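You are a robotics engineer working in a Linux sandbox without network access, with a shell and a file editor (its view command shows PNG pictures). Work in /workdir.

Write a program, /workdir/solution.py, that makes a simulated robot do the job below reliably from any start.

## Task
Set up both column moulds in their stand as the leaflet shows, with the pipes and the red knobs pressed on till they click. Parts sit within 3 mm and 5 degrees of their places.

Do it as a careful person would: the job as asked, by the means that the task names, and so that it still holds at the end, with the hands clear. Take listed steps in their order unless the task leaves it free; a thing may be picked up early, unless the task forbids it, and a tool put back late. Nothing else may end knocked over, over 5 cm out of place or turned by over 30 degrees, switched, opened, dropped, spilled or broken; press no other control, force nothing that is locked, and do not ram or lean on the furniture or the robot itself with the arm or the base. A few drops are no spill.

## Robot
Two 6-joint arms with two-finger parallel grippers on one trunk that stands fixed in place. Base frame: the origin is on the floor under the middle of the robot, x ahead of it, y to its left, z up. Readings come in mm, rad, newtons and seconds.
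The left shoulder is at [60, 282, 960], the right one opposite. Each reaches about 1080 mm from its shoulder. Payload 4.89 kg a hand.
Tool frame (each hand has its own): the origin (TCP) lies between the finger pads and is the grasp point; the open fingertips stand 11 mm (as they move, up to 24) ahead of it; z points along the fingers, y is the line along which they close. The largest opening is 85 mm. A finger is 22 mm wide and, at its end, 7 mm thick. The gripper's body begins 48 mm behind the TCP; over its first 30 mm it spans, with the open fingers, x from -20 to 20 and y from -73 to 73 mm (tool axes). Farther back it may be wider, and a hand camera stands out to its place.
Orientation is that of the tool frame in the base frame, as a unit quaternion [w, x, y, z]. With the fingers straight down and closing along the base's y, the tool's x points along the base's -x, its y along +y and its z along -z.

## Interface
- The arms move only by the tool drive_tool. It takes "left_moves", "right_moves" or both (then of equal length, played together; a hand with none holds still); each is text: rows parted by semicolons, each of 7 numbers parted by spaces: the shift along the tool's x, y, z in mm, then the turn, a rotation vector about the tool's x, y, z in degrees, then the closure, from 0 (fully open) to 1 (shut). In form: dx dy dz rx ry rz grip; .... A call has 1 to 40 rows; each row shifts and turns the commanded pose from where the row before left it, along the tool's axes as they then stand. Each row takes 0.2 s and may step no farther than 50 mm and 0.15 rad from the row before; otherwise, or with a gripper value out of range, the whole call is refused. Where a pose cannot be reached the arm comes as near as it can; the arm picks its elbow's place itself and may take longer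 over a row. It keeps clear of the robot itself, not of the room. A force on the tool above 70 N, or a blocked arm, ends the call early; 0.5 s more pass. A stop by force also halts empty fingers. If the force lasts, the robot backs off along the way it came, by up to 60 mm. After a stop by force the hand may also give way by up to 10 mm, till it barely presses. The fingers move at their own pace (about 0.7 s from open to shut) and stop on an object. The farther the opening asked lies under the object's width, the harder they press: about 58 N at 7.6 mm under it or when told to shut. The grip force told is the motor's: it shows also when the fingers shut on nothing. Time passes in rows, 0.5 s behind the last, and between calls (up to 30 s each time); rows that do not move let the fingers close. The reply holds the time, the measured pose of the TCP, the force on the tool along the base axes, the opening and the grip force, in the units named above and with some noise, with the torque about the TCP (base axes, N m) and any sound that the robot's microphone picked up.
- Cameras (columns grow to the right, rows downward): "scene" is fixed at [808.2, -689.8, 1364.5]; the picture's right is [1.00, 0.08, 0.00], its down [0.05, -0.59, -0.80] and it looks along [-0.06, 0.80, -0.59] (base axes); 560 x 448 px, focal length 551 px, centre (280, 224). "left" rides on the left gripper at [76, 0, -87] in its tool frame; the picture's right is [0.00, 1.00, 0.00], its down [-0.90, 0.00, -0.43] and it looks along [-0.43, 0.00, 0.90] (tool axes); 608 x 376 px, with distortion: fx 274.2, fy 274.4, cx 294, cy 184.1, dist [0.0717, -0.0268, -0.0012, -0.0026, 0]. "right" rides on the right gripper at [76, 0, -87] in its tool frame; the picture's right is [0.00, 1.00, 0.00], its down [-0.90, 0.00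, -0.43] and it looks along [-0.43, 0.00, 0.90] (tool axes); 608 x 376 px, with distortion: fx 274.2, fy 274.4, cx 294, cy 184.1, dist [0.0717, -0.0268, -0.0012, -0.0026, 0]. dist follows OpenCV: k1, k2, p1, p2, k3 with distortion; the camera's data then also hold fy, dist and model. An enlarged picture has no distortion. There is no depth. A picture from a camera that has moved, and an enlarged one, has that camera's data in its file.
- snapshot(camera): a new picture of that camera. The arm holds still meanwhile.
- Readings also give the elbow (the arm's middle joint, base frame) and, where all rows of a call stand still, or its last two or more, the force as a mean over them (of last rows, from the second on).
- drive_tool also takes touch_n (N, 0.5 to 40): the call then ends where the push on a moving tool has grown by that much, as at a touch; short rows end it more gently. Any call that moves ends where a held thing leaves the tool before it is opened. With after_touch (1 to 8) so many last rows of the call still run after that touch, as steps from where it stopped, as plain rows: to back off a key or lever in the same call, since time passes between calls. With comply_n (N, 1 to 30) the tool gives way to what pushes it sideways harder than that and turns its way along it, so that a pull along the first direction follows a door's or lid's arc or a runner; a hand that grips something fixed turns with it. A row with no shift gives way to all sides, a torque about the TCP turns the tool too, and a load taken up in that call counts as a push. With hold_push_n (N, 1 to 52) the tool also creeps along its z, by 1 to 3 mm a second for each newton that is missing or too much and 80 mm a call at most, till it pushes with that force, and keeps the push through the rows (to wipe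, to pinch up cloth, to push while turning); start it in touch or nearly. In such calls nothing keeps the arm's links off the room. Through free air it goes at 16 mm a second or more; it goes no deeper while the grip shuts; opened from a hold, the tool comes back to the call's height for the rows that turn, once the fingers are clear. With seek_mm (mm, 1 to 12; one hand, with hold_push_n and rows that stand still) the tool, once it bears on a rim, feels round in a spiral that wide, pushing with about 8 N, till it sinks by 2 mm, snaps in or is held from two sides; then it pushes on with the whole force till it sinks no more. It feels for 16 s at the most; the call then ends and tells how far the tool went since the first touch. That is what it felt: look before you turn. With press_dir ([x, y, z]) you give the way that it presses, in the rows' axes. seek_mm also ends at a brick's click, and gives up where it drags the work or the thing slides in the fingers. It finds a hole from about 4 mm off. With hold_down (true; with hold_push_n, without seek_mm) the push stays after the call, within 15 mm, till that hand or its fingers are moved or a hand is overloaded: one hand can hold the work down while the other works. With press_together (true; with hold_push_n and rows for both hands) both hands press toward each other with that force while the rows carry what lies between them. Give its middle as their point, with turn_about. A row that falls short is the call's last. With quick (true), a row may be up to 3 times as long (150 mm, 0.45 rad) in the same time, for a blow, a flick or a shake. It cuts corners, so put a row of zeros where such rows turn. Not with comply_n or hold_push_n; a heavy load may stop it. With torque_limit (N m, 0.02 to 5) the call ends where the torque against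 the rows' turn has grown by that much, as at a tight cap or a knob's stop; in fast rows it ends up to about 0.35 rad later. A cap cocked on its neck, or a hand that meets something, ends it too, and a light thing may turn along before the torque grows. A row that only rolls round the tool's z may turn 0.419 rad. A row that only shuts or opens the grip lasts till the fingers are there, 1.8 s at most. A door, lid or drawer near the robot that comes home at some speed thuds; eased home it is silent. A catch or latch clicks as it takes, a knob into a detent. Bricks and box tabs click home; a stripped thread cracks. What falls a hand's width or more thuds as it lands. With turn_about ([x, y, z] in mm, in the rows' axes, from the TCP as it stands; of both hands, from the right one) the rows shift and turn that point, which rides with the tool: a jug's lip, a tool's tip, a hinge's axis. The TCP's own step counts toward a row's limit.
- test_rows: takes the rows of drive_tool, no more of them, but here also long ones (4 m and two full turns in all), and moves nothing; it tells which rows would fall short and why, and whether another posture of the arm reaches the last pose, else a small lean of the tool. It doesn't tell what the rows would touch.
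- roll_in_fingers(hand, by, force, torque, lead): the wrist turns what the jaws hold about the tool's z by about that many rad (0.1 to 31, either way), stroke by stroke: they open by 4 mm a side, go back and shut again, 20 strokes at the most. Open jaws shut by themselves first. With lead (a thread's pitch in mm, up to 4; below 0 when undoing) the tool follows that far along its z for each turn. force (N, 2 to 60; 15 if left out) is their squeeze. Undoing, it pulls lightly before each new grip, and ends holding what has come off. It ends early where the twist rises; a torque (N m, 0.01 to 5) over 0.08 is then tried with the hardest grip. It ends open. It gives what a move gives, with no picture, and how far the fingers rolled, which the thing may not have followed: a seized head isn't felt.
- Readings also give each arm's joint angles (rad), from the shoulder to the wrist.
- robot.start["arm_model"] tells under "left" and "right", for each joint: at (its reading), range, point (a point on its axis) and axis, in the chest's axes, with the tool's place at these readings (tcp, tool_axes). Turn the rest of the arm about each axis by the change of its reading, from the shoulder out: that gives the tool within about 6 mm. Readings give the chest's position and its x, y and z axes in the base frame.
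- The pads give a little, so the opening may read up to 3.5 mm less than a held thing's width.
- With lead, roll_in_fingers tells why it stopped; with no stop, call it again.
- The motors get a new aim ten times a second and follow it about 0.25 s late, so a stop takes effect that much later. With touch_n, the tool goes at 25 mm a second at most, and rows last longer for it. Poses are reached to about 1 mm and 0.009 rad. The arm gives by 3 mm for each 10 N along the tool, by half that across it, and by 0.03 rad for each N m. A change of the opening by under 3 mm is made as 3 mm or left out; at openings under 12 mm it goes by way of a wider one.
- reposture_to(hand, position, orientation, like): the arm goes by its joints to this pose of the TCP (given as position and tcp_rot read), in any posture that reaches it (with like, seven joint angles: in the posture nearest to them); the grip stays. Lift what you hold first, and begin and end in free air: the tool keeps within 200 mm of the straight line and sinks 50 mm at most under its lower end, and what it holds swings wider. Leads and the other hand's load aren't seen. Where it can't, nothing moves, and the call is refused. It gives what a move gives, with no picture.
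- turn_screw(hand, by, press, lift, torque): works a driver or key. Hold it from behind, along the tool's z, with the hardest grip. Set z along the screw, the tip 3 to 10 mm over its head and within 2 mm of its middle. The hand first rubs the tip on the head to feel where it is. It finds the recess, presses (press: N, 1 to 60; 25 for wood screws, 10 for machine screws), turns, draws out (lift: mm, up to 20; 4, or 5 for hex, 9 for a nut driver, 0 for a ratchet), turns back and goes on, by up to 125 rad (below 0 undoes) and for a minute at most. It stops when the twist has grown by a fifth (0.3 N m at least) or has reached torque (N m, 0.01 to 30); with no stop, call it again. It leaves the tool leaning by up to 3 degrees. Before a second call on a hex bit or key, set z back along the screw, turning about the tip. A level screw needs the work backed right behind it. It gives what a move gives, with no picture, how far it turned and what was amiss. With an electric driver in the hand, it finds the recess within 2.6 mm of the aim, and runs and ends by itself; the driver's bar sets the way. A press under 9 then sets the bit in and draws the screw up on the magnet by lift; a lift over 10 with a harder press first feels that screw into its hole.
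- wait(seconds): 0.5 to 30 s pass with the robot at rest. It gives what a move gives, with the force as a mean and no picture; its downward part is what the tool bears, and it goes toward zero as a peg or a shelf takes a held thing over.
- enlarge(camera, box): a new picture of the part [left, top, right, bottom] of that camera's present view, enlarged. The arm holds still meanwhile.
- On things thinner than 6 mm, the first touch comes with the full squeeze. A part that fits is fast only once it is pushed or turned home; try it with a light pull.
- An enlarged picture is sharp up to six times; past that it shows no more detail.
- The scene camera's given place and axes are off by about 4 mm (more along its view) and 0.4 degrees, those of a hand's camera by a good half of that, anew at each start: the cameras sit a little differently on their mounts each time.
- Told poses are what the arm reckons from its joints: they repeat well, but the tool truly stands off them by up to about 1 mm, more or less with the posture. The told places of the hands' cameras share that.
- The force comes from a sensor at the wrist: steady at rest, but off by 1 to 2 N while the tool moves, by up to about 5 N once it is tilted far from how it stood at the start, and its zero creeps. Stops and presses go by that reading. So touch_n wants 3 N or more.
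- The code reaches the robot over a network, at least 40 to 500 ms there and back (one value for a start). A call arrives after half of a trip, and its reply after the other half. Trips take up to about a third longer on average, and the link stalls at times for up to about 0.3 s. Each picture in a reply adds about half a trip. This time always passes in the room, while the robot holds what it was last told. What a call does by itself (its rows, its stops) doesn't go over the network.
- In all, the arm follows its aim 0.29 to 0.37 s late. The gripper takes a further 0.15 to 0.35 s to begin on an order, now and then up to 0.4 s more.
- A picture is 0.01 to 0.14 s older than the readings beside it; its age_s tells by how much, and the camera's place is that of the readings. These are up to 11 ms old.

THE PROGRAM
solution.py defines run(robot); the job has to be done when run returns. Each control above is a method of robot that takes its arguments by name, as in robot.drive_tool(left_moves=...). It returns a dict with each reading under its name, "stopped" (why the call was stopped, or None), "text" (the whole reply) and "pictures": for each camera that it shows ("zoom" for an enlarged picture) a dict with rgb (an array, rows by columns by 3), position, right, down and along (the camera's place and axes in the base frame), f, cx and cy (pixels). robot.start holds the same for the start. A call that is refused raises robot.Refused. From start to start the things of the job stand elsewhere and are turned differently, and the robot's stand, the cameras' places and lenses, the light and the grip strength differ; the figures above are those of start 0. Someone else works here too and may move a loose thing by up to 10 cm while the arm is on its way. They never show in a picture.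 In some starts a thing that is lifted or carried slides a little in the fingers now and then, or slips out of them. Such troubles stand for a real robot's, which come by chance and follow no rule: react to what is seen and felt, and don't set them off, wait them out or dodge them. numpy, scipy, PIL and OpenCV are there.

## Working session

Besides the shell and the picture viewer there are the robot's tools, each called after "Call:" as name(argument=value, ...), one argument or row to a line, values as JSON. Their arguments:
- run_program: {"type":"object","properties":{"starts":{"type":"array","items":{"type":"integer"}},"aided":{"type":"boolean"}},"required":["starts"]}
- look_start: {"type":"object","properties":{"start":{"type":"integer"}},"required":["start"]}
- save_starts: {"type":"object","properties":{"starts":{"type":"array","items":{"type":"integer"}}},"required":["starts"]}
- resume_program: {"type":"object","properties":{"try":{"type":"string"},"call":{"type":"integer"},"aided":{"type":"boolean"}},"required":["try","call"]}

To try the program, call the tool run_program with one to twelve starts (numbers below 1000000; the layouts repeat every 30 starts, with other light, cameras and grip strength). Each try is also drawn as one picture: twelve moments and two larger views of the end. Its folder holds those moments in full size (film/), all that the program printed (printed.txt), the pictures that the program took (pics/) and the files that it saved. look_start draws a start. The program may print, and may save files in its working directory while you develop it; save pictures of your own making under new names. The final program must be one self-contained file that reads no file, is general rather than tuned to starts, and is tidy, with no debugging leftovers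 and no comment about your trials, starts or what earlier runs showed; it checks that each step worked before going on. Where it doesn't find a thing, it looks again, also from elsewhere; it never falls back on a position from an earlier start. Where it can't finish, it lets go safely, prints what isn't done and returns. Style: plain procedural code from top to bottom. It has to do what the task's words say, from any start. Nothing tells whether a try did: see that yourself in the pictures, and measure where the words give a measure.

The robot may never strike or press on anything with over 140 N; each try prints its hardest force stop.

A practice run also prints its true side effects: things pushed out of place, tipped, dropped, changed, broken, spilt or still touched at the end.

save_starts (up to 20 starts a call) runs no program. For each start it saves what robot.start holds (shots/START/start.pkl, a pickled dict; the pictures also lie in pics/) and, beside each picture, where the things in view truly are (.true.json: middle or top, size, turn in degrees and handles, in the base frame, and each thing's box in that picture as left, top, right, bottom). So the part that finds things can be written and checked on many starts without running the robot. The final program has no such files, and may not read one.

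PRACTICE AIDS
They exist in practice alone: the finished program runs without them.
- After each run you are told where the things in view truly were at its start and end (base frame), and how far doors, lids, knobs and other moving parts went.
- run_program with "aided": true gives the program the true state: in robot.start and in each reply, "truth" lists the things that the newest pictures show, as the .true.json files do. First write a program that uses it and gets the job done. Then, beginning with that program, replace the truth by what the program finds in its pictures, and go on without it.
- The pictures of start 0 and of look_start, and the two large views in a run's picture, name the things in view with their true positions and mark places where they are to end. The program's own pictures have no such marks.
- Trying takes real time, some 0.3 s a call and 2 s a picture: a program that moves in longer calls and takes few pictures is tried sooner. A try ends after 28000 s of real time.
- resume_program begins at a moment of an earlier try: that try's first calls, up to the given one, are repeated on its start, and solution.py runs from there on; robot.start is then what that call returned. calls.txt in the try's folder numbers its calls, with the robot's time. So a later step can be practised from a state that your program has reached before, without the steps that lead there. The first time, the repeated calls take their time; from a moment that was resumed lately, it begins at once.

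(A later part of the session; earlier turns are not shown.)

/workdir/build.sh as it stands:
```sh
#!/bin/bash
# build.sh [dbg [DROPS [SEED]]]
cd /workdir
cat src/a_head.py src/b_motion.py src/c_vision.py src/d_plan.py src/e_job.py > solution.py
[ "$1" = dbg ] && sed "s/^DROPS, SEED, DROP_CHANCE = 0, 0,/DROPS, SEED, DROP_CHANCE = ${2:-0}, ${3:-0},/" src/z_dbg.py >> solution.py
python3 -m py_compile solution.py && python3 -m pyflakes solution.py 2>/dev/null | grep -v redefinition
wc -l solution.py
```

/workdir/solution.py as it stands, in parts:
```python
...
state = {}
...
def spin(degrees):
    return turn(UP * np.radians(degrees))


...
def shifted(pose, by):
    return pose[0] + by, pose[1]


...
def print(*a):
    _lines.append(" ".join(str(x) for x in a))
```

Call:
run_program(
  starts=[43,62,73,74,75,76,78,79],
  aided=true,
)

```text
start 43: the program ran to its end; ended at 835 s after 534 calls; force stops 0; side effects: none; picture: runs/025_start43/film.png
truly, at the start (base frame, mm): column stand middle [748.0, 65.0, 750.0], turned 112.0 degrees; end cup middle [641.0, 392.0, 761.0], turned -96.0 degrees; pull rod middle [748.0, -127.0, 826.0], turned -83.0 degrees; guide lid middle [646.0, -186.0, 758.0], turned -38.0 degrees; end cup middle [579.0, 317.0, 760.0], turned 108.0 degrees; pull rod middle [761.0, -231.0, 826.0], turned -83.0 degrees; guide lid middle [665.0, -287.0, 758.0], turned -135.0 degrees; column pipe middle [777.0, 413.0, 774.0], turned 83.0 degrees; pull knob middle [618.0, -113.0, 760.0], turned 132.0 degrees; column pipe middle [733.0, 329.0, 774.0], turned -11.0 degrees; pull knob middle [589.0, -252.0, 760.0], turned 97.0 degrees; pipe board middle [687.0, 335.0, 744.0], turned -96.0 degrees; rod board middle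 [670.0, -190.0, 744.0], turned -83.0 degrees; column mould leaflet middle [1010.0, 10.0, 873.0], turned -95.0 degrees
truly, at the end (base frame, mm): column stand middle [748.0, 65.0, 750.0], turned 112.0 degrees; end cup middle [769.0, 17.0, 760.0], turned -100.0 degrees; pull rod middle [730.0, 115.0, 829.0], turned 163.0 degrees; guide lid middle [729.0, 115.0, 864.0], turned -31.0 degrees; end cup middle [729.0, 114.0, 760.0], turned 114.0 degrees; pull rod middle [770.0, 17.0, 829.0], turned -86.0 degrees; guide lid middle [770.0, 17.0, 864.0], turned -135.0 degrees; column pipe middle [769.0, 17.0, 807.0], turned 162.0 degrees; pull knob middle [730.0, 115.0, 906.0], turned 133.0 degrees; column pipe middle [729.0, 114.0, 807.0], turned -169.0 degrees; pull knob middle [770.0, 17.0, 906.0], turned 100.0 degrees
cpu 101s rss 332 Both moulds are set up. | pick! put_down!

start 62: the program ran to its end; ended at 978 s after 661 calls; force stops 0; side effects: none; picture: runs/025_start62/film.png
truly, at the start (base frame, mm): column stand middle [625.0, 48.0, 750.0], turned -2.0 degrees; end cup middle [550.0, 410.0, 761.0], turned -70.0 degrees; pull rod middle [644.0, -102.0, 826.0], turned 166.0 degrees; guide lid middle [565.0, -135.0, 758.0], turned -92.0 degrees; end cup middle [572.0, 327.0, 761.0], turned -58.0 degrees; pull rod middle [652.0, -242.0, 826.0], turned -92.0 degrees; guide lid middle [463.0, -118.0, 758.0], turned -151.0 degrees; column pipe middle [698.0, 431.0, 774.0], turned 176.0 degrees; pull knob middle [633.0, -342.0, 751.0], turned -113.0 degrees; column pipe middle [644.0, 378.0, 774.0], turned 17.0 degrees; pull knob middle [479.0, -236.0, 760.0], turned 88.0 degrees; rod board middle [568.0, -187.0, 744.0], turned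 -92.0 degrees; pipe board middle [617.0, 379.0, 744.0], turned -70.0 degrees; face cloth middle [761.0, -507.0, 760.0], its own corners [[781.0, -433.0, 745.0], [705.0, -496.0, 743.0], [739.0, -650.0, 743.0], [858.0, -446.0, 745.0]], 35% lying open; column mould leaflet middle [910.0, 70.0, 873.0], turned -93.0 degrees
truly, at the end (base frame, mm): column stand middle [625.0, 48.0, 750.0], turned -2.0 degrees; end cup middle [678.0, 47.0, 760.0], turned -89.0 degrees; pull rod middle [575.0, 51.0, 829.0], turned 167.0 degrees; guide lid middle [574.0, 51.0, 864.0], turned -86.0 degrees; end cup middle [574.0, 51.0, 760.0], turned -73.0 degrees; pull rod middle [679.0, 47.0, 829.0], turned -75.0 degrees; guide lid middle [678.0, 47.0, 864.0], turned -152.0 degrees; column pipe middle [574.0, 51.0, 807.0], turned -102.0 degrees; pull knob middle [575.0, 51.0, 906.0], turned -94.0 degrees; column pipe middle [678.0, 47.0, 807.0], turned 148.0 degrees; pull knob middle [679.0, 47.0, 906.0], turned 94.0 degrees
cpu 126s rss 329 Both moulds are set up. | carry! insert! is_seated! lose! put_down!

start 73: the program ran to its end; ended at 910 s after 536 calls; force stops 0; side effects: none; picture: runs/025_start73/film.png
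truly, at the start (base frame, mm): column stand middle [748.0, 65.0, 750.0], turned 112.0 degrees; end cup middle [641.0, 392.0, 761.0], turned -96.0 degrees; pull rod middle [748.0, -127.0, 826.0], turned -83.0 degrees; guide lid middle [646.0, -186.0, 758.0], turned -38.0 degrees; end cup middle [579.0, 317.0, 760.0], turned 108.0 degrees; pull rod middle [761.0, -231.0, 826.0], turned -83.0 degrees; guide lid middle [665.0, -287.0, 758.0], turned -135.0 degrees; column pipe middle [777.0, 413.0, 774.0], turned 83.0 degrees; pull knob middle [618.0, -113.0, 760.0], turned 132.0 degrees; column pipe middle [733.0, 329.0, 774.0], turned -11.0 degrees; pull knob middle [589.0, -252.0, 760.0], turned 97.0 degrees; pipe board middle [687.0, 335.0, 744.0], turned -96.0 degrees; rod board middle [670.0, -190.0, 744.0], turned -83.0 degrees
truly, at the end (base frame, mm): column stand middle [748.0, 65.0, 750.0], turned 112.0 degrees; end cup middle [769.0, 17.0, 760.0], turned -103.0 degrees; pull rod middle [729.0, 114.0, 829.0], turned 156.0 degrees; guide lid middle [729.0, 114.0, 864.0], turned -35.0 degrees; end cup middle [729.0, 114.0, 760.0], turned 122.0 degrees; pull rod middle [770.0, 18.0, 829.0], turned -78.0 degrees; guide lid middle [769.0, 18.0, 864.0], turned -128.0 degrees; column pipe middle [729.0, 114.0, 807.0], turned 154.0 degrees; pull knob middle [729.0, 114.0, 906.0], turned 143.0 degrees; column pipe middle [769.0, 17.0, 807.0], turned 116.0 degrees; pull knob middle [770.0, 18.0, 906.0], turned 90.0 degrees
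cpu 103s rss 332 Both moulds are set up. | carry! insert! lose! pick!

start 74: the program ran to its end; ended at 1030 s after 616 calls; force stops 0; side effects: none; picture: runs/025_start74/film.png
truly, at the start (base frame, mm): column stand middle [470.0, 71.0, 750.0], turned 0.0 degrees; end cup middle [344.0, 382.0, 761.0], turned -88.0 degrees; pull rod middle [475.0, -106.0, 826.0], turned 145.0 degrees; guide lid middle [381.0, -91.0, 758.0], turned 26.0 degrees; end cup middle [302.0, 245.0, 761.0], turned 37.0 degrees; pull rod middle [462.0, -243.0, 826.0], turned -95.0 degrees; guide lid middle [383.0, -218.0, 758.0], turned 49.0 degrees; column pipe middle [431.0, 424.0, 774.0], turned -10.0 degrees; pull knob middle [269.0, -84.0, 760.0], turned -49.0 degrees; column pipe middle [459.0, 286.0, 774.0], turned 62.0 degrees; pull knob middle [289.0, -229.0, 760.0], turned 85.0 degrees; face cloth middle [561.0, -507.0, 760.0], its own corners [[581.0, -433.0, 745.0], [505.0, -496.0, 743.0], [539.0, -650.0, 743.0], [658.0, -446.0, 745.0]], 35% lying open; column mould leaflet middle [709.0, -22.0, 873.0], turned -88.0 degrees; pipe board middle [398.0, 332.0, 744.0], turned -88.0 degrees; rod board middle [381.0, -185.0, 744.0], turned -95.0 degrees
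truly, at the end (base frame, mm): column stand middle [470.0, 71.0, 750.0], turned 0.0 degrees; end cup middle [418.0, 71.0, 760.0], turned -108.0 degrees; pull rod middle [523.0, 73.0, 829.0], turned 145.0 degrees; guide lid middle [419.0, 72.0, 864.0], turned 31.0 degrees; end cup middle [522.0, 72.0, 760.0], turned 45.0 degrees; pull rod middle [419.0, 72.0, 829.0], turned -126.0 degrees; guide lid middle [522.0, 72.0, 864.0], turned 42.0 degrees; column pipe middle [418.0, 71.0, 807.0], turned 146.0 degrees; pull knob middle [419.0, 72.0, 906.0], turned -71.0 degrees; column pipe middle [522.0, 72.0, 807.0], turned 72.0 degrees; pull knob middle [523.0, 73.0, 906.0], turned 93.0 degrees; face cloth middle [561.0, -507.0, 760.0], its own corners [[581.0, -433.0, 745.0], [505.0, -496.0, 743.0], [539.0, -650.0, 743.0], [658.0, -446.0, 745.0]], 35% lying open; pipe board middle [398.0, 332.0, 744.0], turned -88.0 degrees
cpu 130s rss 327 Both moulds are set up. | NOROUTE carry! insert! lose! put_down!

start 75: the program ran to its end; ended at 918 s after 495 calls; force stops 0; side effects: none; picture: runs/025_start75/film.png
truly, at the start (base frame, mm): column stand middle [428.0, 77.0, 750.0], turned 125.0 degrees; end cup middle [364.0, 397.0, 761.0], turned -104.0 degrees; pull rod middle [506.0, -137.0, 826.0], turned -10.0 degrees; guide lid middle [398.0, -196.0, 758.0], turned 45.0 degrees; end cup middle [346.0, 323.0, 761.0], turned 162.0 degrees; pull rod middle [481.0, -283.0, 826.0], turned -88.0 degrees; guide lid middle [391.0, -286.0, 758.0], turned -88.0 degrees; column pipe middle [498.0, 391.0, 774.0], turned -16.0 degrees; pull knob middle [328.0, -225.0, 760.0], turned -58.0 degrees; column pipe middle [470.0, 237.0, 774.0],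 turned -88.0 degrees; pull knob middle [308.0, -288.0, 760.0], turned 92.0 degrees; column mould leaflet middle [710.0, 41.0, 873.0], turned -103.0 degrees; face cloth middle [561.0, -507.0, 760.0], its own corners [[581.0, -433.0, 745.0], [505.0, -496.0, 743.0], [539.0, -650.0, 743.0], [658.0, -446.0, 745.0]], 35% lying open; rod board middle [395.0, -234.0, 744.0], turned -88.0 degrees; pipe board middle [402.0, 334.0, 744.0], turned -104.0 degrees
truly, at the end (base frame, mm): column stand middle [428.0, 77.0, 750.0], turned 125.0 degrees; end cup middle [399.0, 120.0, 760.0], turned -128.0 degrees; pull rod middle [400.0, 120.0, 829.0], turned -1.0 degrees; guide lid middle [400.0, 120.0, 864.0], turned 58.0 degrees; end cup middle [459.0, 34.0, 760.0], turned 180.0 degrees; pull rod middle [460.0, 34.0, 829.0], turned -82.0 degrees; guide lid middle [459.0, 34.0, 864.0], turned -83.0 degrees; column pipe middle [399.0, 120.0, 807.0], turned 116.0 degrees; pull knob middle [400.0, 120.0, 906.0], turned -46.0 degrees; column pipe middle [459.0, 34.0, 807.0], turned 161.0 degrees; pull knob middle [460.0, 34.0, 906.0], turned 99.0 degrees; face cloth middle [561.0, -507.0, 760.0], its own corners [[581.0, -433.0, 745.0], [505.0, -496.0, 743.0], [539.0, -650.0, 743.0], [658.0, -446.0, 745.0]], 35% lying open; pipe board middle [402.0, 334.0, 744.0], turned -104.0 degrees
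cpu 83s rss 332 Both moulds are set up. |

start 76: the program ran to its end; ended at 832 s after 556 calls; force stops 0; side effects: none; picture: runs/025_start76/film.png
truly, at the start (base frame, mm): column stand middle [468.0, 80.0, 750.0], turned 25.0 degrees; end cup middle [300.0, 433.0, 761.0], turned -87.0 degrees; pull rod middle [470.0, -84.0, 826.0], turned -87.0 degrees; guide lid middle [257.0, -130.0, 757.0], turned 154.0 degrees; end cup middle [322.0, 341.0, 761.0], turned 100.0 degrees; pull rod middle [476.0, -188.0, 826.0], turned -87.0 degrees; guide lid middle [386.0, -193.0, 758.0], turned -87.0 degrees; column pipe middle [440.0, 440.0, 774.0], turned -111.0 degrees; pull knob middle [478.0, -136.0, 760.0], turned -68.0 degrees; column pipe middle [418.0, 344.0, 774.0], turned 178.0 degrees; pull knob middle [303.0, -199.0, 760.0], turned 93.0 degrees; face cloth middle [561.0, -457.0, 760.0], its own corners [[580.0, -384.0, 745.0], [505.0, -446.0, 743.0], [539.0, -601.0, 743.0], [657.0, -396.0, 745.0]], 35% lying open; column mould leaflet middle [710.0, 86.0, 873.0], turned -87.0 degrees; rod board middle [388.0, -141.0, 744.0], turned -87.0 degrees; pipe board middle [354.0, 383.0, 744.0], turned -87.0 degrees
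truly, at the end (base frame, mm): column stand middle [468.0, 80.0, 750.0], turned 25.0 degrees; end cup middle [421.0, 58.0, 760.0], turned 27.0 degrees; pull rod middle [422.0, 59.0, 829.0], turned -83.0 degrees; guide lid middle [422.0, 59.0, 864.0], turned -138.0 degrees; end cup middle [515.0, 103.0, 760.0], turned 100.0 degrees; pull rod middle [515.0, 104.0, 829.0], turned -77.0 degrees; guide lid middle [515.0, 104.0, 864.0], turned -76.0 degrees; column pipe middle [421.0, 58.0, 807.0], turned 145.0 degrees; pull knob middle [422.0, 59.0, 906.0], turned -52.0 degrees; column pipe middle [515.0, 103.0, 807.0], turned -168.0 degrees; pull knob middle [515.0, 104.0, 906.0], turned 92.0 degrees; face cloth middle [561.0, -457.0, 760.0], its own corners [[580.0, -384.0, 745.0], [505.0, -446.0, 743.0], [539.0, -601.0, 743.0], [657.0, -396.0, 745.0]], 35% lying open; pipe board middle [354.0, 383.0, 744.0], turned -87.0 degrees
cpu 108s rss 332 Both moulds are set up. | insert! pick! put_down!

start 78: the program ran to its end; ended at 841 s after 493 calls; force stops 0; side effects: none; picture: runs/025_start78/film.png
truly, at the start (base frame, mm): column stand middle [466.0, 52.0, 750.0], turned 70.0 degrees; end cup middle [344.0, 378.0, 761.0], turned -95.0 degrees; pull rod middle [482.0, -173.0, 826.0], turned -169.0 degrees; guide lid middle [375.0, -148.0, 758.0], turned -85.0 degrees; end cup middle [298.0, 283.0, 761.0], turned -67.0 degrees; pull rod middle [474.0, -243.0, 826.0], turned -85.0 degrees; guide lid middle [385.0, -252.0, 758.0], turned -85.0 degrees; column pipe middle [465.0, 420.0, 773.0], turned 45.0 degrees; pull knob middle [264.0, -143.0, 760.0], turned -74.0 degrees; column pipe middle [448.0, 321.0, 774.0], turned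 -101.0 degrees; pull knob middle [302.0, -259.0, 760.0], turned 95.0 degrees; column mould leaflet middle [702.0, 101.0, 873.0], turned -88.0 degrees; face cloth middle [561.0, -507.0, 760.0], its own corners [[580.0, -434.0, 745.0], [505.0, -496.0, 743.0], [539.0, -651.0, 743.0], [657.0, -446.0, 745.0]], 35% lying open; rod board middle [385.0, -200.0, 744.0], turned -85.0 degrees; pipe board middle [392.0, 322.0, 744.0], turned -95.0 degrees
truly, at the end (base frame, mm): column stand middle [466.0, 52.0, 750.0], turned 70.0 degrees; end cup middle [485.0, 101.0, 760.0], turned -107.0 degrees; pull rod middle [450.0, 3.0, 829.0], turned -176.0 degrees; guide lid middle [449.0, 3.0, 864.0], turned -97.0 degrees; end cup middle [449.0, 4.0, 760.0], turned -70.0 degrees; pull rod middle [486.0, 101.0, 829.0], turned -63.0 degrees; guide lid middle [486.0, 101.0, 864.0], turned -59.0 degrees; column pipe middle [485.0, 101.0, 807.0], turned 135.0 degrees; pull knob middle [450.0, 3.0, 906.0], turned -86.0 degrees; column pipe middle [449.0, 4.0, 807.0], turned 161.0 degrees; pull knob middle [486.0, 101.0, 906.0], turned 109.0 degrees; face cloth middle [561.0, -507.0, 760.0], its own corners [[580.0, -434.0, 745.0], [505.0, -496.0, 743.0], [539.0, -651.0, 743.0], [657.0, -446.0, 745.0]], 35% lying open; pipe board middle [392.0, 322.0, 744.0], turned -95.0 degrees
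cpu 75s rss 322 Both moulds are set up. |

start 79: the program ran to its end; ended at 915 s after 531 calls; force stops 0; side effects: none; picture: runs/025_start79/film.png
truly, at the start (base frame, mm): column stand middle [426.0, 16.0, 750.0], turned 13.0 degrees; end cup middle [342.0, 316.0, 761.0], turned -83.0 degrees; pull rod middle [507.0, -149.0, 826.0], turned 152.0 degrees; guide lid middle [375.0, -136.0, 756.0], turned 59.0 degrees; end cup middle [319.0, 176.0, 761.0], turned -41.0 degrees; pull rod middle [474.0, -294.0, 826.0], turned -90.0 degrees; guide lid middle [371.0, -348.0, 756.0], turned 14.0 degrees; column pipe middle [471.0, 350.0, 774.0], turned -55.0 degrees; pull knob middle [238.0, -287.0, 752.0], turned 122.0 degrees; column pipe middle [458.0, 225.0, 804.0], turned 97.0 degrees; pull knob middle [301.0, -294.0, 760.0], turned 90.0 degrees; face cloth middle [561.0, -557.0, 760.0], its own corners [[581.0, -483.0, 745.0], [505.0, -546.0, 743.0], [539.0, -700.0, 743.0], [658.0, -496.0, 745.0]], 35% lying open; column mould leaflet middle [694.0, 18.0, 873.0], turned -94.0 degrees; pipe board middle [400.0, 270.0, 744.0], turned -83.0 degrees; rod board middle [389.0, -242.0, 744.0], turned -90.0 degrees
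truly, at the end (base frame, mm): column stand middle [426.0, 16.0, 750.0], turned 13.0 degrees; end cup middle [376.0, 5.0, 760.0], turned -105.0 degrees; pull rod middle [377.0, 6.0, 829.0], turned 166.0 degrees; guide lid middle [376.0, 5.0, 864.0], turned 16.0 degrees; end cup middle [477.0, 27.0, 760.0], turned -26.0 degrees; pull rod middle [478.0, 26.0, 829.0], turned -81.0 degrees; guide lid middle [478.0, 26.0, 864.0], turned 135.0 degrees; column pipe middle [376.0, 5.0, 807.0], turned 132.0 degrees; pull knob middle [377.0, 6.0, 906.0], turned -163.0 degrees; column pipe middle [477.0, 27.0, 807.0], turned 88.0 degrees; pull knob middle [478.0, 26.0, 906.0], turned 93.0 degrees; face cloth middle [561.0, -557.0, 760.0], its own corners [[581.0, -483.0, 745.0], [505.0, -546.0, 743.0], [539.0, -700.0, 743.0], [658.0, -496.0, 745.0]], 35% lying open
cpu 91s rss 330 Both moulds are set up. | NOREACH put_down!
```

```bash
cd /workdir; for r in 43 73 76; do echo "== $r"; grep -B4 -A3 -E "pick\(\) -> False" runs/025_start$r/trace.txt | grep -v "choose.*None" | cut -c1-190; done; echo; grep -B12 -A2 -E "insert\(\) -> False" runs/025_start76/trace.txt | cut -c1-170; for r in 62 73 74; do echo "== $r"; grep -B3 -E " lose\(" runs/025_start$r/trace.txt | cut -c1-150; done
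```

```text
== 43
175 teeters(<[722.0,276.0,773.2] z[0.19,0.98,0.01]>) -> False [0s]
181  survey(cup,[638.6,392.2,760.8],0) -> [<[639.7,392.7,750.1] z[-0.0,0.0,1.0]>,<[581.1,316.4,749.4] z[-0.29,0.03,0.95]>] [3s]
181  choose(cup,110.00,0.00) -> plan(left cup c3.4 w76.0 g<[639.7,392.8,784.2] z[0.0,-0.0,-1.0]> held<[-0.0,0.0,34.1] z[-0.0,0.0,-1.0]> put<[767.3,17.4,782.0] z[-0.0,0.0,-1.0]>) [0s]
      #7 pick cup [v40] at [638.7,393.8,750.1] d[-1.0,1.1,0.0] a0.0 sup 0.10 merit -0.03
187  pick() -> False [0s]
187 fit_one(cup,0) -> None [3s]
192  survey(cup,[639.7,392.7,762.6],1) -> [<[667.1,351.4,749.9] z[-0.0,0.0,1.0]>,<[581.3,316.4,749.0] z[-0.3,0.04,0.95]>] [4s]
202  survey(cup,[667.1,351.4,762.4],1) -> [<[666.8,350.5,750.3] z[0.0,0.0,1.0]>,<[581.6,315.5,749.6] z[-0.3,0.03,0.95]>] [4s]
== 73
670 fit_one(lid,0) -> None [7s]
678  survey(lid,[645.2,-184.9,757.4],0) -> [<[645.4,-184.9,748.7] z[-0.0,0.0,1.0]>] [6s]
678  choose(lid,150.00,0.00) -> plan(right lid c3.7 w74.0 g<[645.3,-184.8,774.7] z[0.0,-0.0,-1.0]> held<[0.0,0.0,26.1] z[-0.0,-0.0,-1.0]> put<[727.5,113.8,879.3] z[-0.0,0.0,-1.0]>) [0s]
      #66 pick lid [v131] at [646.0,-184.6,748.7] d[0.6,0.3,-0.0] a0.0 sup 0.07 merit -0.05
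686  pick() -> False [0s]
686 fit_one(lid,1) -> None [6s]
694  survey(lid,[645.3,-184.9,757.7],1) -> [<[701.0,-231.0,748.0] z[-0.0,-0.0,1.0]>] [7s]
709  survey(lid,[700.9,-231.0,757.0],1) -> [<[700.5,-230.7,748.7] z[-0.0,0.0,1.0]>] [7s]
== 76
500 fit_one(rod,0) -> None [7s]
506  survey(lid,[385.6,-192.6,758.0],0) -> [<[385.6,-192.7,749.3] z[0.0,0.0,1.0]>] [5s]
506  choose(lid,150.00,0.00) -> plan(right lid c2.1 w74.0 g<[385.6,-192.7,775.4] z[-0.0,-0.0,-1.0]> held<[0.0,0.0,26.1] z[-0.0,-0.0,-1.0]> put<[514.5,102.6,880.4] z[-0.0,0.0,-1.0]>) [0s]
      #56 pick lid [v110] at [391.1,-192.4,749.4] d[5.4,0.3,0.1] a0.1 sup 0.14 merit -0.00
513  pick() -> False [0s]
513 fit_one(lid,1) -> None [5s]
519  survey(lid,[385.6,-192.7,758.3],1) -> [<[446.3,-181.9,749.2] z[0.0,0.0,1.0]>] [6s]
530  survey(lid,[446.3,-181.9,758.2],1) -> [<[445.9,-181.9,749.2] z[-0.0,0.0,1.0]>] [6s]

583 fit_one(lid,1) -> None [13s]
589  survey(lid,[255.4,-128.1,758.5],0) -> [<[260.9,-128.7,748.6] z[-0.43,-0.02,0.9]>] [4s]
589  choose(lid,150.00,0.00) -> plan(right lid c4.2 w74.0 g<[258.2,-128.8,773.3] z[-0.17,-0.01,-0.99]> held<[-6.9,0.0,23.9] z[0.57,0.0,-0.82]> put<[426.3,63.5,877.8] z[-0
      #66 pick lid [v131] at [260.6,-129.1,749.0] d[-0.3,-0.4,0.4] a0.1 sup 0.93 merit 1.22
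605  pick() -> True [0s]
610   carry() -> True [0s]
      #67 measure_held lid [v134] at [419.7,58.1,1005.1] d[-0.7,0.4,0.9] a1.2 sup 0.93 merit 1.13
      #68 measure_held lid [v134] at [419.7,58.0,1005.1] d[-0.7,0.4,8.9] a1.3 sup 0.91 merit 1.11
610   measure_held() -> True [0s]
      #69 track_stand stand [v132,v133] at [467.5,80.3,759.3] d[0.0,0.0,0.0] a0.0 sup 0.00 merit 0.00
      #70 track_part pipe [v133] at [421.0,57.5,751.9] d[0.0,0.0,0.0] a0.0 sup 0.00 merit 0.00
      #71 track_part rod [v133] at [421.2,59.5,750.7] d[0.0,0.0,0.0] a0.0 sup 0.00 merit 0.00
610  insert() -> False [0s]
615     carry() -> True [0s]
      #72 measure_held lid [v135] at [347.7,230.6,781.5] d[0.0,0.5,-0.3] a0.2 sup 0.87 merit 1.13
== 62
      drive left {} at [584.7,113.1,883.2] off [-92.0,67.2,-16.2] F[-0.3, 0.4, 0.0] op 40.8 stopped in row 12 (left hand): the held thing left the too
290   carry() -> False [0s]
290  insert() -> False [0s]
293   lose() -> <[584.3,113.3,740.5] z[0.0,0.0,1.0]> [0s]
--
      drive right {} at [621.4,-52.8,1008.1] off [47.4,-102.8,-55.8] F[-0.2, -1.2, 1.0] op 0.0 stopped in row 8 (right hand): the held thing left the 
605   carry() -> False [0s]
605  insert() -> False [0s]
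608   lose() -> <[621.6,-53.1,740.5] z[0.0,0.0,1.0]> [0s]
== 73
      drive left {} at [738.0,216.4,860.9] off [-25.2,196.4,-34.9] F[-0.7, -0.1, -0.8] op 41.4 stopped in row 9 (left hand): the held thing left the t
291   carry() -> False [0s]
291  insert() -> False [0s]
294   lose() -> <[733.5,240.5,738.9] z[0.0,0.0,1.0]> [0s]
== 74
      drive left {} at [434.4,436.7,813.6] off [20.7,361.6,-82.5] F[-0.4, 3.5, -0.5] op 40.7 stopped in row 5 (left hand): the held thing left the too
346   carry() -> False [0s]
346  insert() -> False [0s]
349   lose() -> <[426.7,407.9,739.5] z[0.0,0.0,1.0]> [0s]
--
      drive right {} at [460.3,-243.0,1036.4] off [-61.4,-315.2,-26.5] F[-0.1, 0.2, -0.6] op 0.0 stopped in row 6 (right hand): the held thing left th
462   carry() -> False [0s]
462  insert() -> False [0s]
466   lose() -> <[460.7,-243.0,739.5] z[0.0,0.0,1.0]> [0s]
--
      drive right {} at [551.6,-215.4,898.2] off [11.0,-542.7,86.0] F[0.0, 0.2, -0.5] op 0.0 stopped in row 6 (right hand): the held thing left the to
506   carry() -> False [0s]
506  put_down() -> False [0s]
510   lose() -> <[540.9,-218.5,739.5] z[0.0,0.0,1.0]> [0s]
```

```bash
cd /workdir; ./build.sh dbg 3 3; cat >> solution.py <<'E'


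_find_things, _spoilt = find_things, []


def find_things():
    views = _find_things()
    if not _spoilt:
        rng = np.random.default_rng(int(abs(state["robot"].start["left_position"][0] * 10)))
        by = spin(rng.uniform(0, 360))[:, 0] * rng.uniform(25, 90)
        _spoilt.append(by)
        print("      SPOIL", by.round())
        state["stand"] = shifted(state["stand"], by)
    return views
E
python3 -m py_compile solution.py
```

```text
1851 solution.py
```

Call:
run_program(
  starts=[90,91,93,94,95,97,98,99],
  aided=true,
)

```text
start 90: the program ran to its end; ended at 1138 s after 736 calls; force stops 0; side effects: none; picture: runs/026_start90/film.png
truly, at the start (base frame, mm): column stand middle [763.0, 99.0, 750.0], turned 98.0 degrees; end cup middle [460.0, 215.0, 761.0], turned -41.0 degrees; pull rod middle [952.0, -22.0, 826.0], turned 161.0 degrees; guide lid middle [826.0, -89.0, 758.0], turned -48.0 degrees; end cup middle [514.0, 143.0, 761.0], turned 138.0 degrees; pull rod middle [1002.0, -118.0, 826.0], turned -45.0 degrees; guide lid middle [787.0, -196.0, 758.0], turned 45.0 degrees; column pipe middle [646.0, 248.0, 774.0], turned -5.0 degrees; pull knob middle [913.0, -80.0, 760.0], turned 70.0 degrees; column pipe middle [575.0, 203.0, 774.0], turned 13.0 degrees; pull knob middle [880.0, -240.0, 760.0], turned 135.0 degrees; pipe board middle [534.0, 220.0, 744.0], turned -41.0 degrees; rod board middle [905.0, -141.0, 744.0], turned -45.0 degrees
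truly, at the end (base frame, mm): column stand middle [763.0, 99.0, 750.0], turned 98.0 degrees; end cup middle [771.0, 47.0, 760.0], turned -24.0 degrees; pull rod middle [770.0, 46.0, 829.0], turned 169.0 degrees; guide lid middle [757.0, 149.0, 864.0], turned 170.0 degrees; end cup middle [757.0, 150.0, 760.0], turned 157.0 degrees; pull rod middle [757.0, 150.0, 829.0], turned -33.0 degrees; guide lid middle [770.0, 46.0, 864.0], turned 50.0 degrees; column pipe middle [771.0, 47.0, 807.0], turned -108.0 degrees; pull knob middle [757.0, 150.0, 906.0], turned 86.0 degrees; column pipe middle [757.0, 150.0, 807.0], turned 150.0 degrees; pull knob middle [770.0, 46.0, 906.0], turned 147.0 degrees
cpu 140s rss 494 Both moulds are set up. | NOROUTE calibrate! carry! gauge! insert! lose!

start 91: the program ran to its end; ended at 1098 s after 690 calls; force stops 0; side effects: none; picture: runs/026_start91/film.png
truly, at the start (base frame, mm): column stand middle [493.0, 41.0, 750.0], turned -3.0 degrees; end cup middle [384.0, 407.0, 761.0], turned -98.0 degrees; pull rod middle [429.0, -259.0, 826.0], turned 44.0 degrees; guide lid middle [317.0, -84.0, 749.0], turned -10.0 degrees; end cup middle [443.0, 257.0, 761.0], turned 73.0 degrees; pull rod middle [528.0, -228.0, 826.0], turned -77.0 degrees; guide lid middle [439.0, -182.0, 758.0], turned 17.0 degrees; column pipe middle [505.0, 410.0, 774.0], turned 170.0 degrees; pull knob middle [547.0, -168.0, 760.0], turned 78.0 degrees; column pipe middle [672.0, 210.0, 765.0], turned 172.0 degrees; pull knob middle [360.0, -268.0, 760.0], turned 103.0 degrees; column mould leaflet middle [758.0, -28.0, 873.0], turned -97.0 degrees; rod board middle [434.0, -197.0, 744.0], turned -77.0 degrees; pipe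 board middle [428.0, 348.0, 744.0], turned -98.0 degrees; face cloth middle [611.0, -507.0, 760.0], its own corners [[630.0, -434.0, 745.0], [555.0, -496.0, 743.0], [589.0, -651.0, 743.0], [707.0, -446.0, 745.0]], 35% lying open
truly, at the end (base frame, mm): column stand middle [493.0, 41.0, 750.0], turned -3.0 degrees; end cup middle [545.0, 38.0, 760.0], turned -132.0 degrees; pull rod middle [442.0, 45.0, 829.0], turned 53.0 degrees; guide lid middle [546.0, 39.0, 864.0], turned -29.0 degrees; end cup middle [442.0, 44.0, 760.0], turned 73.0 degrees; pull rod middle [546.0, 39.0, 829.0], turned -70.0 degrees; guide lid middle [442.0, 44.0, 864.0], turned 32.0 degrees; column pipe middle [545.0, 38.0, 807.0], turned 138.0 degrees; pull knob middle [442.0, 45.0, 906.0], turned 96.0 degrees; column pipe middle [442.0, 44.0, 807.0], turned 166.0 degrees; face cloth middle [611.0, -507.0, 760.0], its own corners [[630.0, -434.0, 745.0], [555.0, -496.0, 743.0], [589.0, -651.0, 743.0], [707.0, -446.0, 745.0]], 35% lying open; pipe board middle [428.0, 348.0, 744.0], turned -98.0 degrees
cpu 176s rss 495 Both moulds are set up. | calibrate! carry! gauge! insert! lose! pick!

start 93: the program ran to its end; ended at 1214 s after 743 calls; force stops 0; side effects: none; picture: runs/026_start93/film.png
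truly, at the start (base frame, mm): column stand middle [509.0, 31.0, 750.0], turned 7.0 degrees; end cup middle [383.0, 397.0, 761.0], turned -82.0 degrees; pull rod middle [525.0, -131.0, 826.0], turned -168.0 degrees; guide lid middle [349.0, -89.0, 755.0], turned 174.0 degrees; end cup middle [372.0, 251.0, 761.0], turned 12.0 degrees; pull rod middle [533.0, -257.0, 826.0], turned -92.0 degrees; guide lid middle [436.0, -222.0, 758.0], turned 12.0 degrees; column pipe middle [510.0, 436.0, 774.0], turned -7.0 degrees; pull knob middle [414.0, -123.0, 760.0], turned -133.0 degrees; column pipe middle [470.0, 332.0, 774.0], turned -97.0 degrees; pull knob middle [360.0, -251.0, 760.0], turned 88.0 degrees; rod board middle [450.0, -202.0, 744.0], turned -92.0 degrees; pipe board middle [441.0, 353.0, 744.0], turned -82.0 degrees; face cloth middle [611.0, -507.0, 760.0], its own corners [[630.0, -434.0, 745.0], [555.0, -496.0, 743.0], [589.0, -651.0, 743.0], [707.0, -446.0, 745.0]], 35% lying open; column mould leaflet middle [758.0, -25.0, 873.0], turned -94.0 degrees
truly, at the end (base frame, mm): column stand middle [509.0, 31.0, 750.0], turned 7.0 degrees; end cup middle [562.0, 37.0, 760.0], turned -106.0 degrees; pull rod middle [459.0, 26.0, 829.0], turned -169.0 degrees; guide lid middle [562.0, 37.0, 864.0], turned 119.0 degrees; end cup middle [459.0, 25.0, 760.0], turned 13.0 degrees; pull rod middle [562.0, 37.0, 829.0], turned -83.0 degrees; guide lid middle [509.0, -41.0, 760.0], turned -22.0 degrees; column pipe middle [562.0, 37.0, 807.0], turned 161.0 degrees; pull knob middle [414.0, -123.0, 760.0], turned -133.0 degrees; column pipe middle [459.0, 25.0, 807.0], turned 161.0 degrees; pull knob middle [360.0, -251.0, 760.0], turned 88.0 degrees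; face cloth middle [611.0, -507.0, 760.0], its own corners [[630.0, -434.0, 745.0], [555.0, -496.0, 743.0], [589.0, -651.0, 743.0], [707.0, -446.0, 745.0]], 35% lying open; pipe board middle [441.0, 353.0, 744.0], turned -82.0 degrees
cpu 342s rss 497 Not done: lid of mould 1, knob of mould 1, knob of mould 2 | calibrate! carry! gauge! insert! lose! roll_clear!

start 94: the program ran to its end; ended at 1001 s after 701 calls; force stops 0; side effects: none; picture: runs/026_start94/film.png
truly, at the start (base frame, mm): column stand middle [443.0, 14.0, 750.0], turned -13.0 degrees; end cup middle [326.0, 336.0, 761.0], turned -86.0 degrees; pull rod middle [466.0, -189.0, 826.0], turned 76.0 degrees; guide lid middle [260.0, -349.0, 755.0], turned 5.0 degrees; end cup middle [286.0, 257.0, 761.0], turned -86.0 degrees; pull rod middle [479.0, -310.0, 826.0], turned -85.0 degrees; guide lid middle [383.0, -328.0, 758.0], turned -27.0 degrees; column pipe middle [413.0, 380.0, 774.0], turned 78.0 degrees; pull knob middle [369.0, -168.0, 760.0], turned 92.0 degrees; column pipe middle [420.0, 303.0, 774.0], turned 69.0 degrees; pull knob middle [306.0, -324.0, 760.0], turned 95.0 degrees; column mould leaflet middle [718.0, 90.0, 873.0], turned -88.0 degrees; face cloth middle [561.0, -557.0, 760.0], its own corners [[580.0, -484.0, 745.0], [505.0, -546.0, 743.0], [539.0, -701.0, 743.0], [657.0, -496.0, 745.0]], 35% lying open; pipe board middle [381.0, 288.0, 744.0], turned -86.0 degrees; rod board middle [390.0, -265.0, 744.0], turned -85.0 degrees
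truly, at the end (base frame, mm): column stand middle [443.0, 14.0, 750.0], turned -13.0 degrees; end cup middle [494.0, 2.0, 760.0], turned -36.0 degrees; pull rod middle [393.0, 26.0, 829.0], turned 88.0 degrees; guide lid middle [393.0, 26.0, 864.0], turned 28.0 degrees; end cup middle [393.0, 26.0, 760.0], turned -87.0 degrees; pull rod middle [494.0, 2.0, 829.0], turned -76.0 degrees; guide lid middle [495.0, 2.0, 864.0], turned -14.0 degrees; column pipe middle [393.0, 26.0, 807.0], turned 154.0 degrees; pull knob middle [393.0, 26.0, 906.0], turned 94.0 degrees; column pipe middle [494.0, 2.0, 807.0], turned -169.0 degrees; pull knob middle [494.0, 2.0, 906.0], turned 103.0 degrees; face cloth middle [561.0, -557.0, 760.0], its own corners [[580.0, -484.0, 745.0], [505.0, -546.0, 743.0], [539.0, -701.0, 743.0], [657.0, -496.0, 745.0]], 35% lying open
cpu 148s rss 498 Both moulds are set up. | calibrate! carry! gauge! insert! is_seated! lose! put_down!

start 95: the program ran to its end; ended at 960 s after 677 calls; force stops 0; side effects: none; picture: runs/026_start95/film.png
truly, at the start (base frame, mm): column stand middle [453.0, -20.0, 750.0], turned 172.0 degrees; end cup middle [330.0, 322.0, 761.0], turned -92.0 degrees; pull rod middle [472.0, -183.0, 826.0], turned -101.0 degrees; guide lid middle [400.0, -232.0, 758.0], turned 84.0 degrees; end cup middle [308.0, 234.0, 761.0], turned 0.0 degrees; pull rod middle [459.0, -326.0, 826.0], turned -107.0 degrees; guide lid middle [369.0, -324.0, 758.0], turned 148.0 degrees; column pipe middle [411.0, 297.0, 774.0], turned -54.0 degrees; pull knob middle [321.0, -201.0, 760.0], turned -158.0 degrees; column pipe middle [416.0, 209.0, 774.0], turned 134.0 degrees; pull knob middle [293.0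, -276.0, 760.0], turned 73.0 degrees; face cloth middle [561.0, -557.0, 760.0], its own corners [[581.0, -483.0, 745.0], [505.0, -546.0, 743.0], [539.0, -700.0, 743.0], [658.0, -496.0, 745.0]], 35% lying open; column mould leaflet middle [723.0, 19.0, 873.0], turned -89.0 degrees; pipe board middle [380.0, 268.0, 744.0], turned -92.0 degrees; rod board middle [392.0, -252.0, 744.0], turned -107.0 degrees
truly, at the end (base frame, mm): column stand middle [453.0, -20.0, 750.0], turned 172.0 degrees; end cup middle [402.0, -13.0, 760.0], turned -105.0 degrees; pull rod middle [404.0, -13.0, 829.0], turned -99.0 degrees; guide lid middle [403.0, -13.0, 864.0], turned 61.0 degrees; end cup middle [505.0, -27.0, 760.0], turned -13.0 degrees; pull rod middle [506.0, -27.0, 829.0], turned -98.0 degrees; guide lid middle [506.0, -27.0, 864.0], turned 163.0 degrees; column pipe middle [505.0, -27.0, 807.0], turned 115.0 degrees; pull knob middle [404.0, -13.0, 906.0], turned -166.0 degrees; column pipe middle [402.0, -13.0, 807.0], turned 169.0 degrees; pull knob middle [506.0, -27.0, 906.0], turned 66.0 degrees; face cloth middle [561.0, -557.0, 760.0], its own corners [[581.0, -483.0, 745.0], [505.0, -546.0, 743.0], [539.0, -700.0, 743.0], [658.0, -496.0, 745.0]], 35% lying open
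cpu 142s rss 490 Both moulds are set up. | calibrate! carry! gauge! insert! lose!

start 97: the program ran to its end; ended at 960 s after 609 calls; force stops 0; side effects: none; picture: runs/026_start97/film.png
truly, at the start (base frame, mm): column stand middle [436.0, 105.0, 750.0], turned -99.0 degrees; end cup middle [320.0, 434.0, 761.0], turned -76.0 degrees; pull rod middle [310.0, -70.0, 826.0], turned 146.0 degrees; guide lid middle [395.0, -59.0, 758.0], turned -114.0 degrees; end cup middle [312.0, 349.0, 761.0], turned 91.0 degrees; pull rod middle [483.0, -187.0, 826.0], turned -87.0 degrees; guide lid middle [379.0, -214.0, 758.0], turned -170.0 degrees; column pipe middle [495.0, 345.0, 774.0], turned 140.0 degrees; pull knob middle [334.0, -131.0, 760.0], turned -8.0 degrees; column pipe middle [409.0, 318.0, 774.0], turned 24.0 degrees; pull knob middle [310.0, -196.0, 760.0], turned 93.0 degrees; face cloth middle [561.0, -457.0, 760.0], its own corners [[580.0, -384.0, 745.0], [505.0, -446.0, 743.0], [539.0, -601.0, 743.0], [657.0, -396.0, 745.0]], 35% lying open; column mould leaflet middle [718.0, 125.0, 873.0], turned -84.0 degrees; rod board middle [395.0, -139.0, 744.0], turned -87.0 degrees; pipe board middle [384.0, 396.0, 744.0], turned -76.0 degrees
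truly, at the end (base frame, mm): column stand middle [436.0, 105.0, 750.0], turned -99.0 degrees; end cup middle [444.0, 157.0, 760.0], turned -110.0 degrees; pull rod middle [445.0, 158.0, 829.0], turned 148.0 degrees; guide lid middle [429.0, 55.0, 864.0], turned -122.0 degrees; end cup middle [428.0, 54.0, 760.0], turned 82.0 degrees; pull rod middle [429.0, 55.0, 829.0], turned -71.0 degrees; guide lid middle [445.0, 158.0, 864.0], turned -150.0 degrees; column pipe middle [444.0, 157.0, 807.0], turned 109.0 degrees; pull knob middle [429.0, 55.0, 906.0], turned -1.0 degrees; column pipe middle [428.0, 54.0, 807.0], turned -57.0 degrees; pull knob middle [445.0, 158.0, 906.0], turned 102.0 degrees; face cloth middle [561.0, -457.0, 760.0], its own corners [[580.0, -384.0, 745.0], [505.0, -446.0, 743.0], [539.0, -601.0, 743.0], [657.0, -396.0, 745.0]], 35% lying open; pipe board middle [384.0, 396.0, 744.0], turned -76.0 degrees
cpu 133s rss 497 Both moulds are set up. | calibrate! carry! gauge! insert! lose!

start 98: the program ran to its end; ended at 855 s after 596 calls; force stops 0; side effects: none; picture: runs/026_start98/film.png
truly, at the start (base frame, mm): column stand middle [423.0, 42.0, 750.0], turned -133.0 degrees; end cup middle [346.0, 328.0, 761.0], turned -90.0 degrees; pull rod middle [503.0, -191.0, 826.0], turned 27.0 degrees; guide lid middle [391.0, -178.0, 758.0], turned -92.0 degrees; end cup middle [323.0, 218.0, 761.0], turned 167.0 degrees; pull rod middle [478.0, -285.0, 826.0], turned -92.0 degrees; guide lid middle [388.0, -301.0, 758.0], turned 117.0 degrees; column pipe middle [444.0, 329.0, 774.0], turned 33.0 degrees; pull knob middle [318.0, -184.0, 760.0], turned -166.0 degrees; column pipe middle [476.0, 236.0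, 774.0], turned -63.0 degrees; pull knob middle [305.0, -279.0, 760.0], turned 88.0 degrees; column mould leaflet middle [692.0, 75.0, 873.0], turned -80.0 degrees; face cloth middle [561.0, -557.0, 760.0], its own corners [[580.0, -484.0, 745.0], [505.0, -546.0, 743.0], [539.0, -701.0, 743.0], [657.0, -496.0, 745.0]], 35% lying open; pipe board middle [398.0, 277.0, 744.0], turned -89.0 degrees; rod board middle [395.0, -230.0, 744.0], turned -92.0 degrees
truly, at the end (base frame, mm): column stand middle [423.0, 42.0, 750.0], turned -133.0 degrees; end cup middle [387.0, 4.0, 760.0], turned -113.0 degrees; pull rod middle [388.0, 5.0, 829.0], turned 41.0 degrees; guide lid middle [388.0, 5.0, 864.0], turned -87.0 degrees; end cup middle [459.0, 81.0, 760.0], turned 167.0 degrees; guide lid middle [459.0, 80.0, 864.0], turned 144.0 degrees; column pipe middle [459.0, 81.0, 807.0], turned 99.0 degrees; pull knob middle [388.0, 5.0, 906.0], turned -154.0 degrees; column pipe middle [387.0, 4.0, 807.0], turned 131.0 degrees; pull knob middle [460.0, 81.0, 906.0], turned 107.0 degrees; face cloth middle [561.0, -557.0, 760.0], its own corners [[580.0, -484.0, 745.0], [505.0, -546.0, 743.0], [539.0, -701.0, 743.0], [657.0, -496.0, 745.0]], 35% lying open
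cpu 108s rss 492 Both moulds are set up. | calibrate! gauge! insert! lose!

start 99: the program ran to its end; ended at 994 s after 617 calls; force stops 0; side effects: none; picture: runs/026_start99/film.png
truly, at the start (base frame, mm): column stand middle [487.0, -19.0, 750.0], turned 171.0 degrees; end cup middle [408.0, 347.0, 761.0], turned -91.0 degrees; pull rod middle [548.0, -267.0, 826.0], turned 58.0 degrees; guide lid middle [485.0, -180.0, 755.0], turned 83.0 degrees; end cup middle [443.0, 192.0, 761.0], turned -49.0 degrees; pull rod middle [515.0, -344.0, 826.0], turned -96.0 degrees; guide lid middle [417.0, -341.0, 758.0], turned -129.0 degrees; column pipe middle [537.0, 327.0, 774.0], turned -15.0 degrees; pull knob middle [369.0, -182.0, 760.0], turned -175.0 degrees; column pipe middle [550.0, 230.0, 774.0], turned 57.0 degrees; pull knob middle [343.0, -327.0, 760.0], turned 84.0 degrees; column mould leaflet middle [759.0, 8.0, 873.0], turned -96.0 degrees; face cloth middle [611.0, -557.0, 760.0], its own corners [[631.0, -483.0, 745.0], [555.0, -546.0, 743.0], [589.0, -700.0, 743.0], [708.0, -496.0, 745.0]], 35% lying open; pipe board middle [459.0, 294.0, 744.0], turned -91.0 degrees; rod board middle [436.0, -284.0, 744.0], turned -96.0 degrees
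truly, at the end (base frame, mm): column stand middle [487.0, -19.0, 750.0], turned 171.0 degrees; end cup middle [539.0, -27.0, 760.0], turned -108.0 degrees; pull rod middle [539.0, -26.0, 829.0], turned 71.0 degrees; guide lid middle [436.0, -10.0, 864.0], turned 28.0 degrees; end cup middle [436.0, -11.0, 760.0], turned 11.0 degrees; pull rod middle [437.0, -10.0, 829.0], turned -64.0 degrees; guide lid middle [540.0, -27.0, 864.0], turned -119.0 degrees; column pipe middle [436.0, -11.0, 807.0], turned 179.0 degrees; pull knob middle [437.0, -10.0, 906.0], turned 179.0 degrees; column pipe middle [539.0, -27.0, 807.0], turned 138.0 degrees; pull knob middle [539.0, -26.0, 906.0], turned 96.0 degrees; face cloth middle [611.0, -557.0, 760.0], its own corners [[631.0, -483.0, 745.0], [555.0, -546.0, 743.0], [589.0, -700.0, 743.0], [708.0, -496.0, 745.0]], 35% lying open; pipe board middle [459.0, 294.0, 744.0], turned -91.0 degrees
cpu 141s rss 491 Both moulds are set up. | carry! gauge! insert! lose! pick!
```

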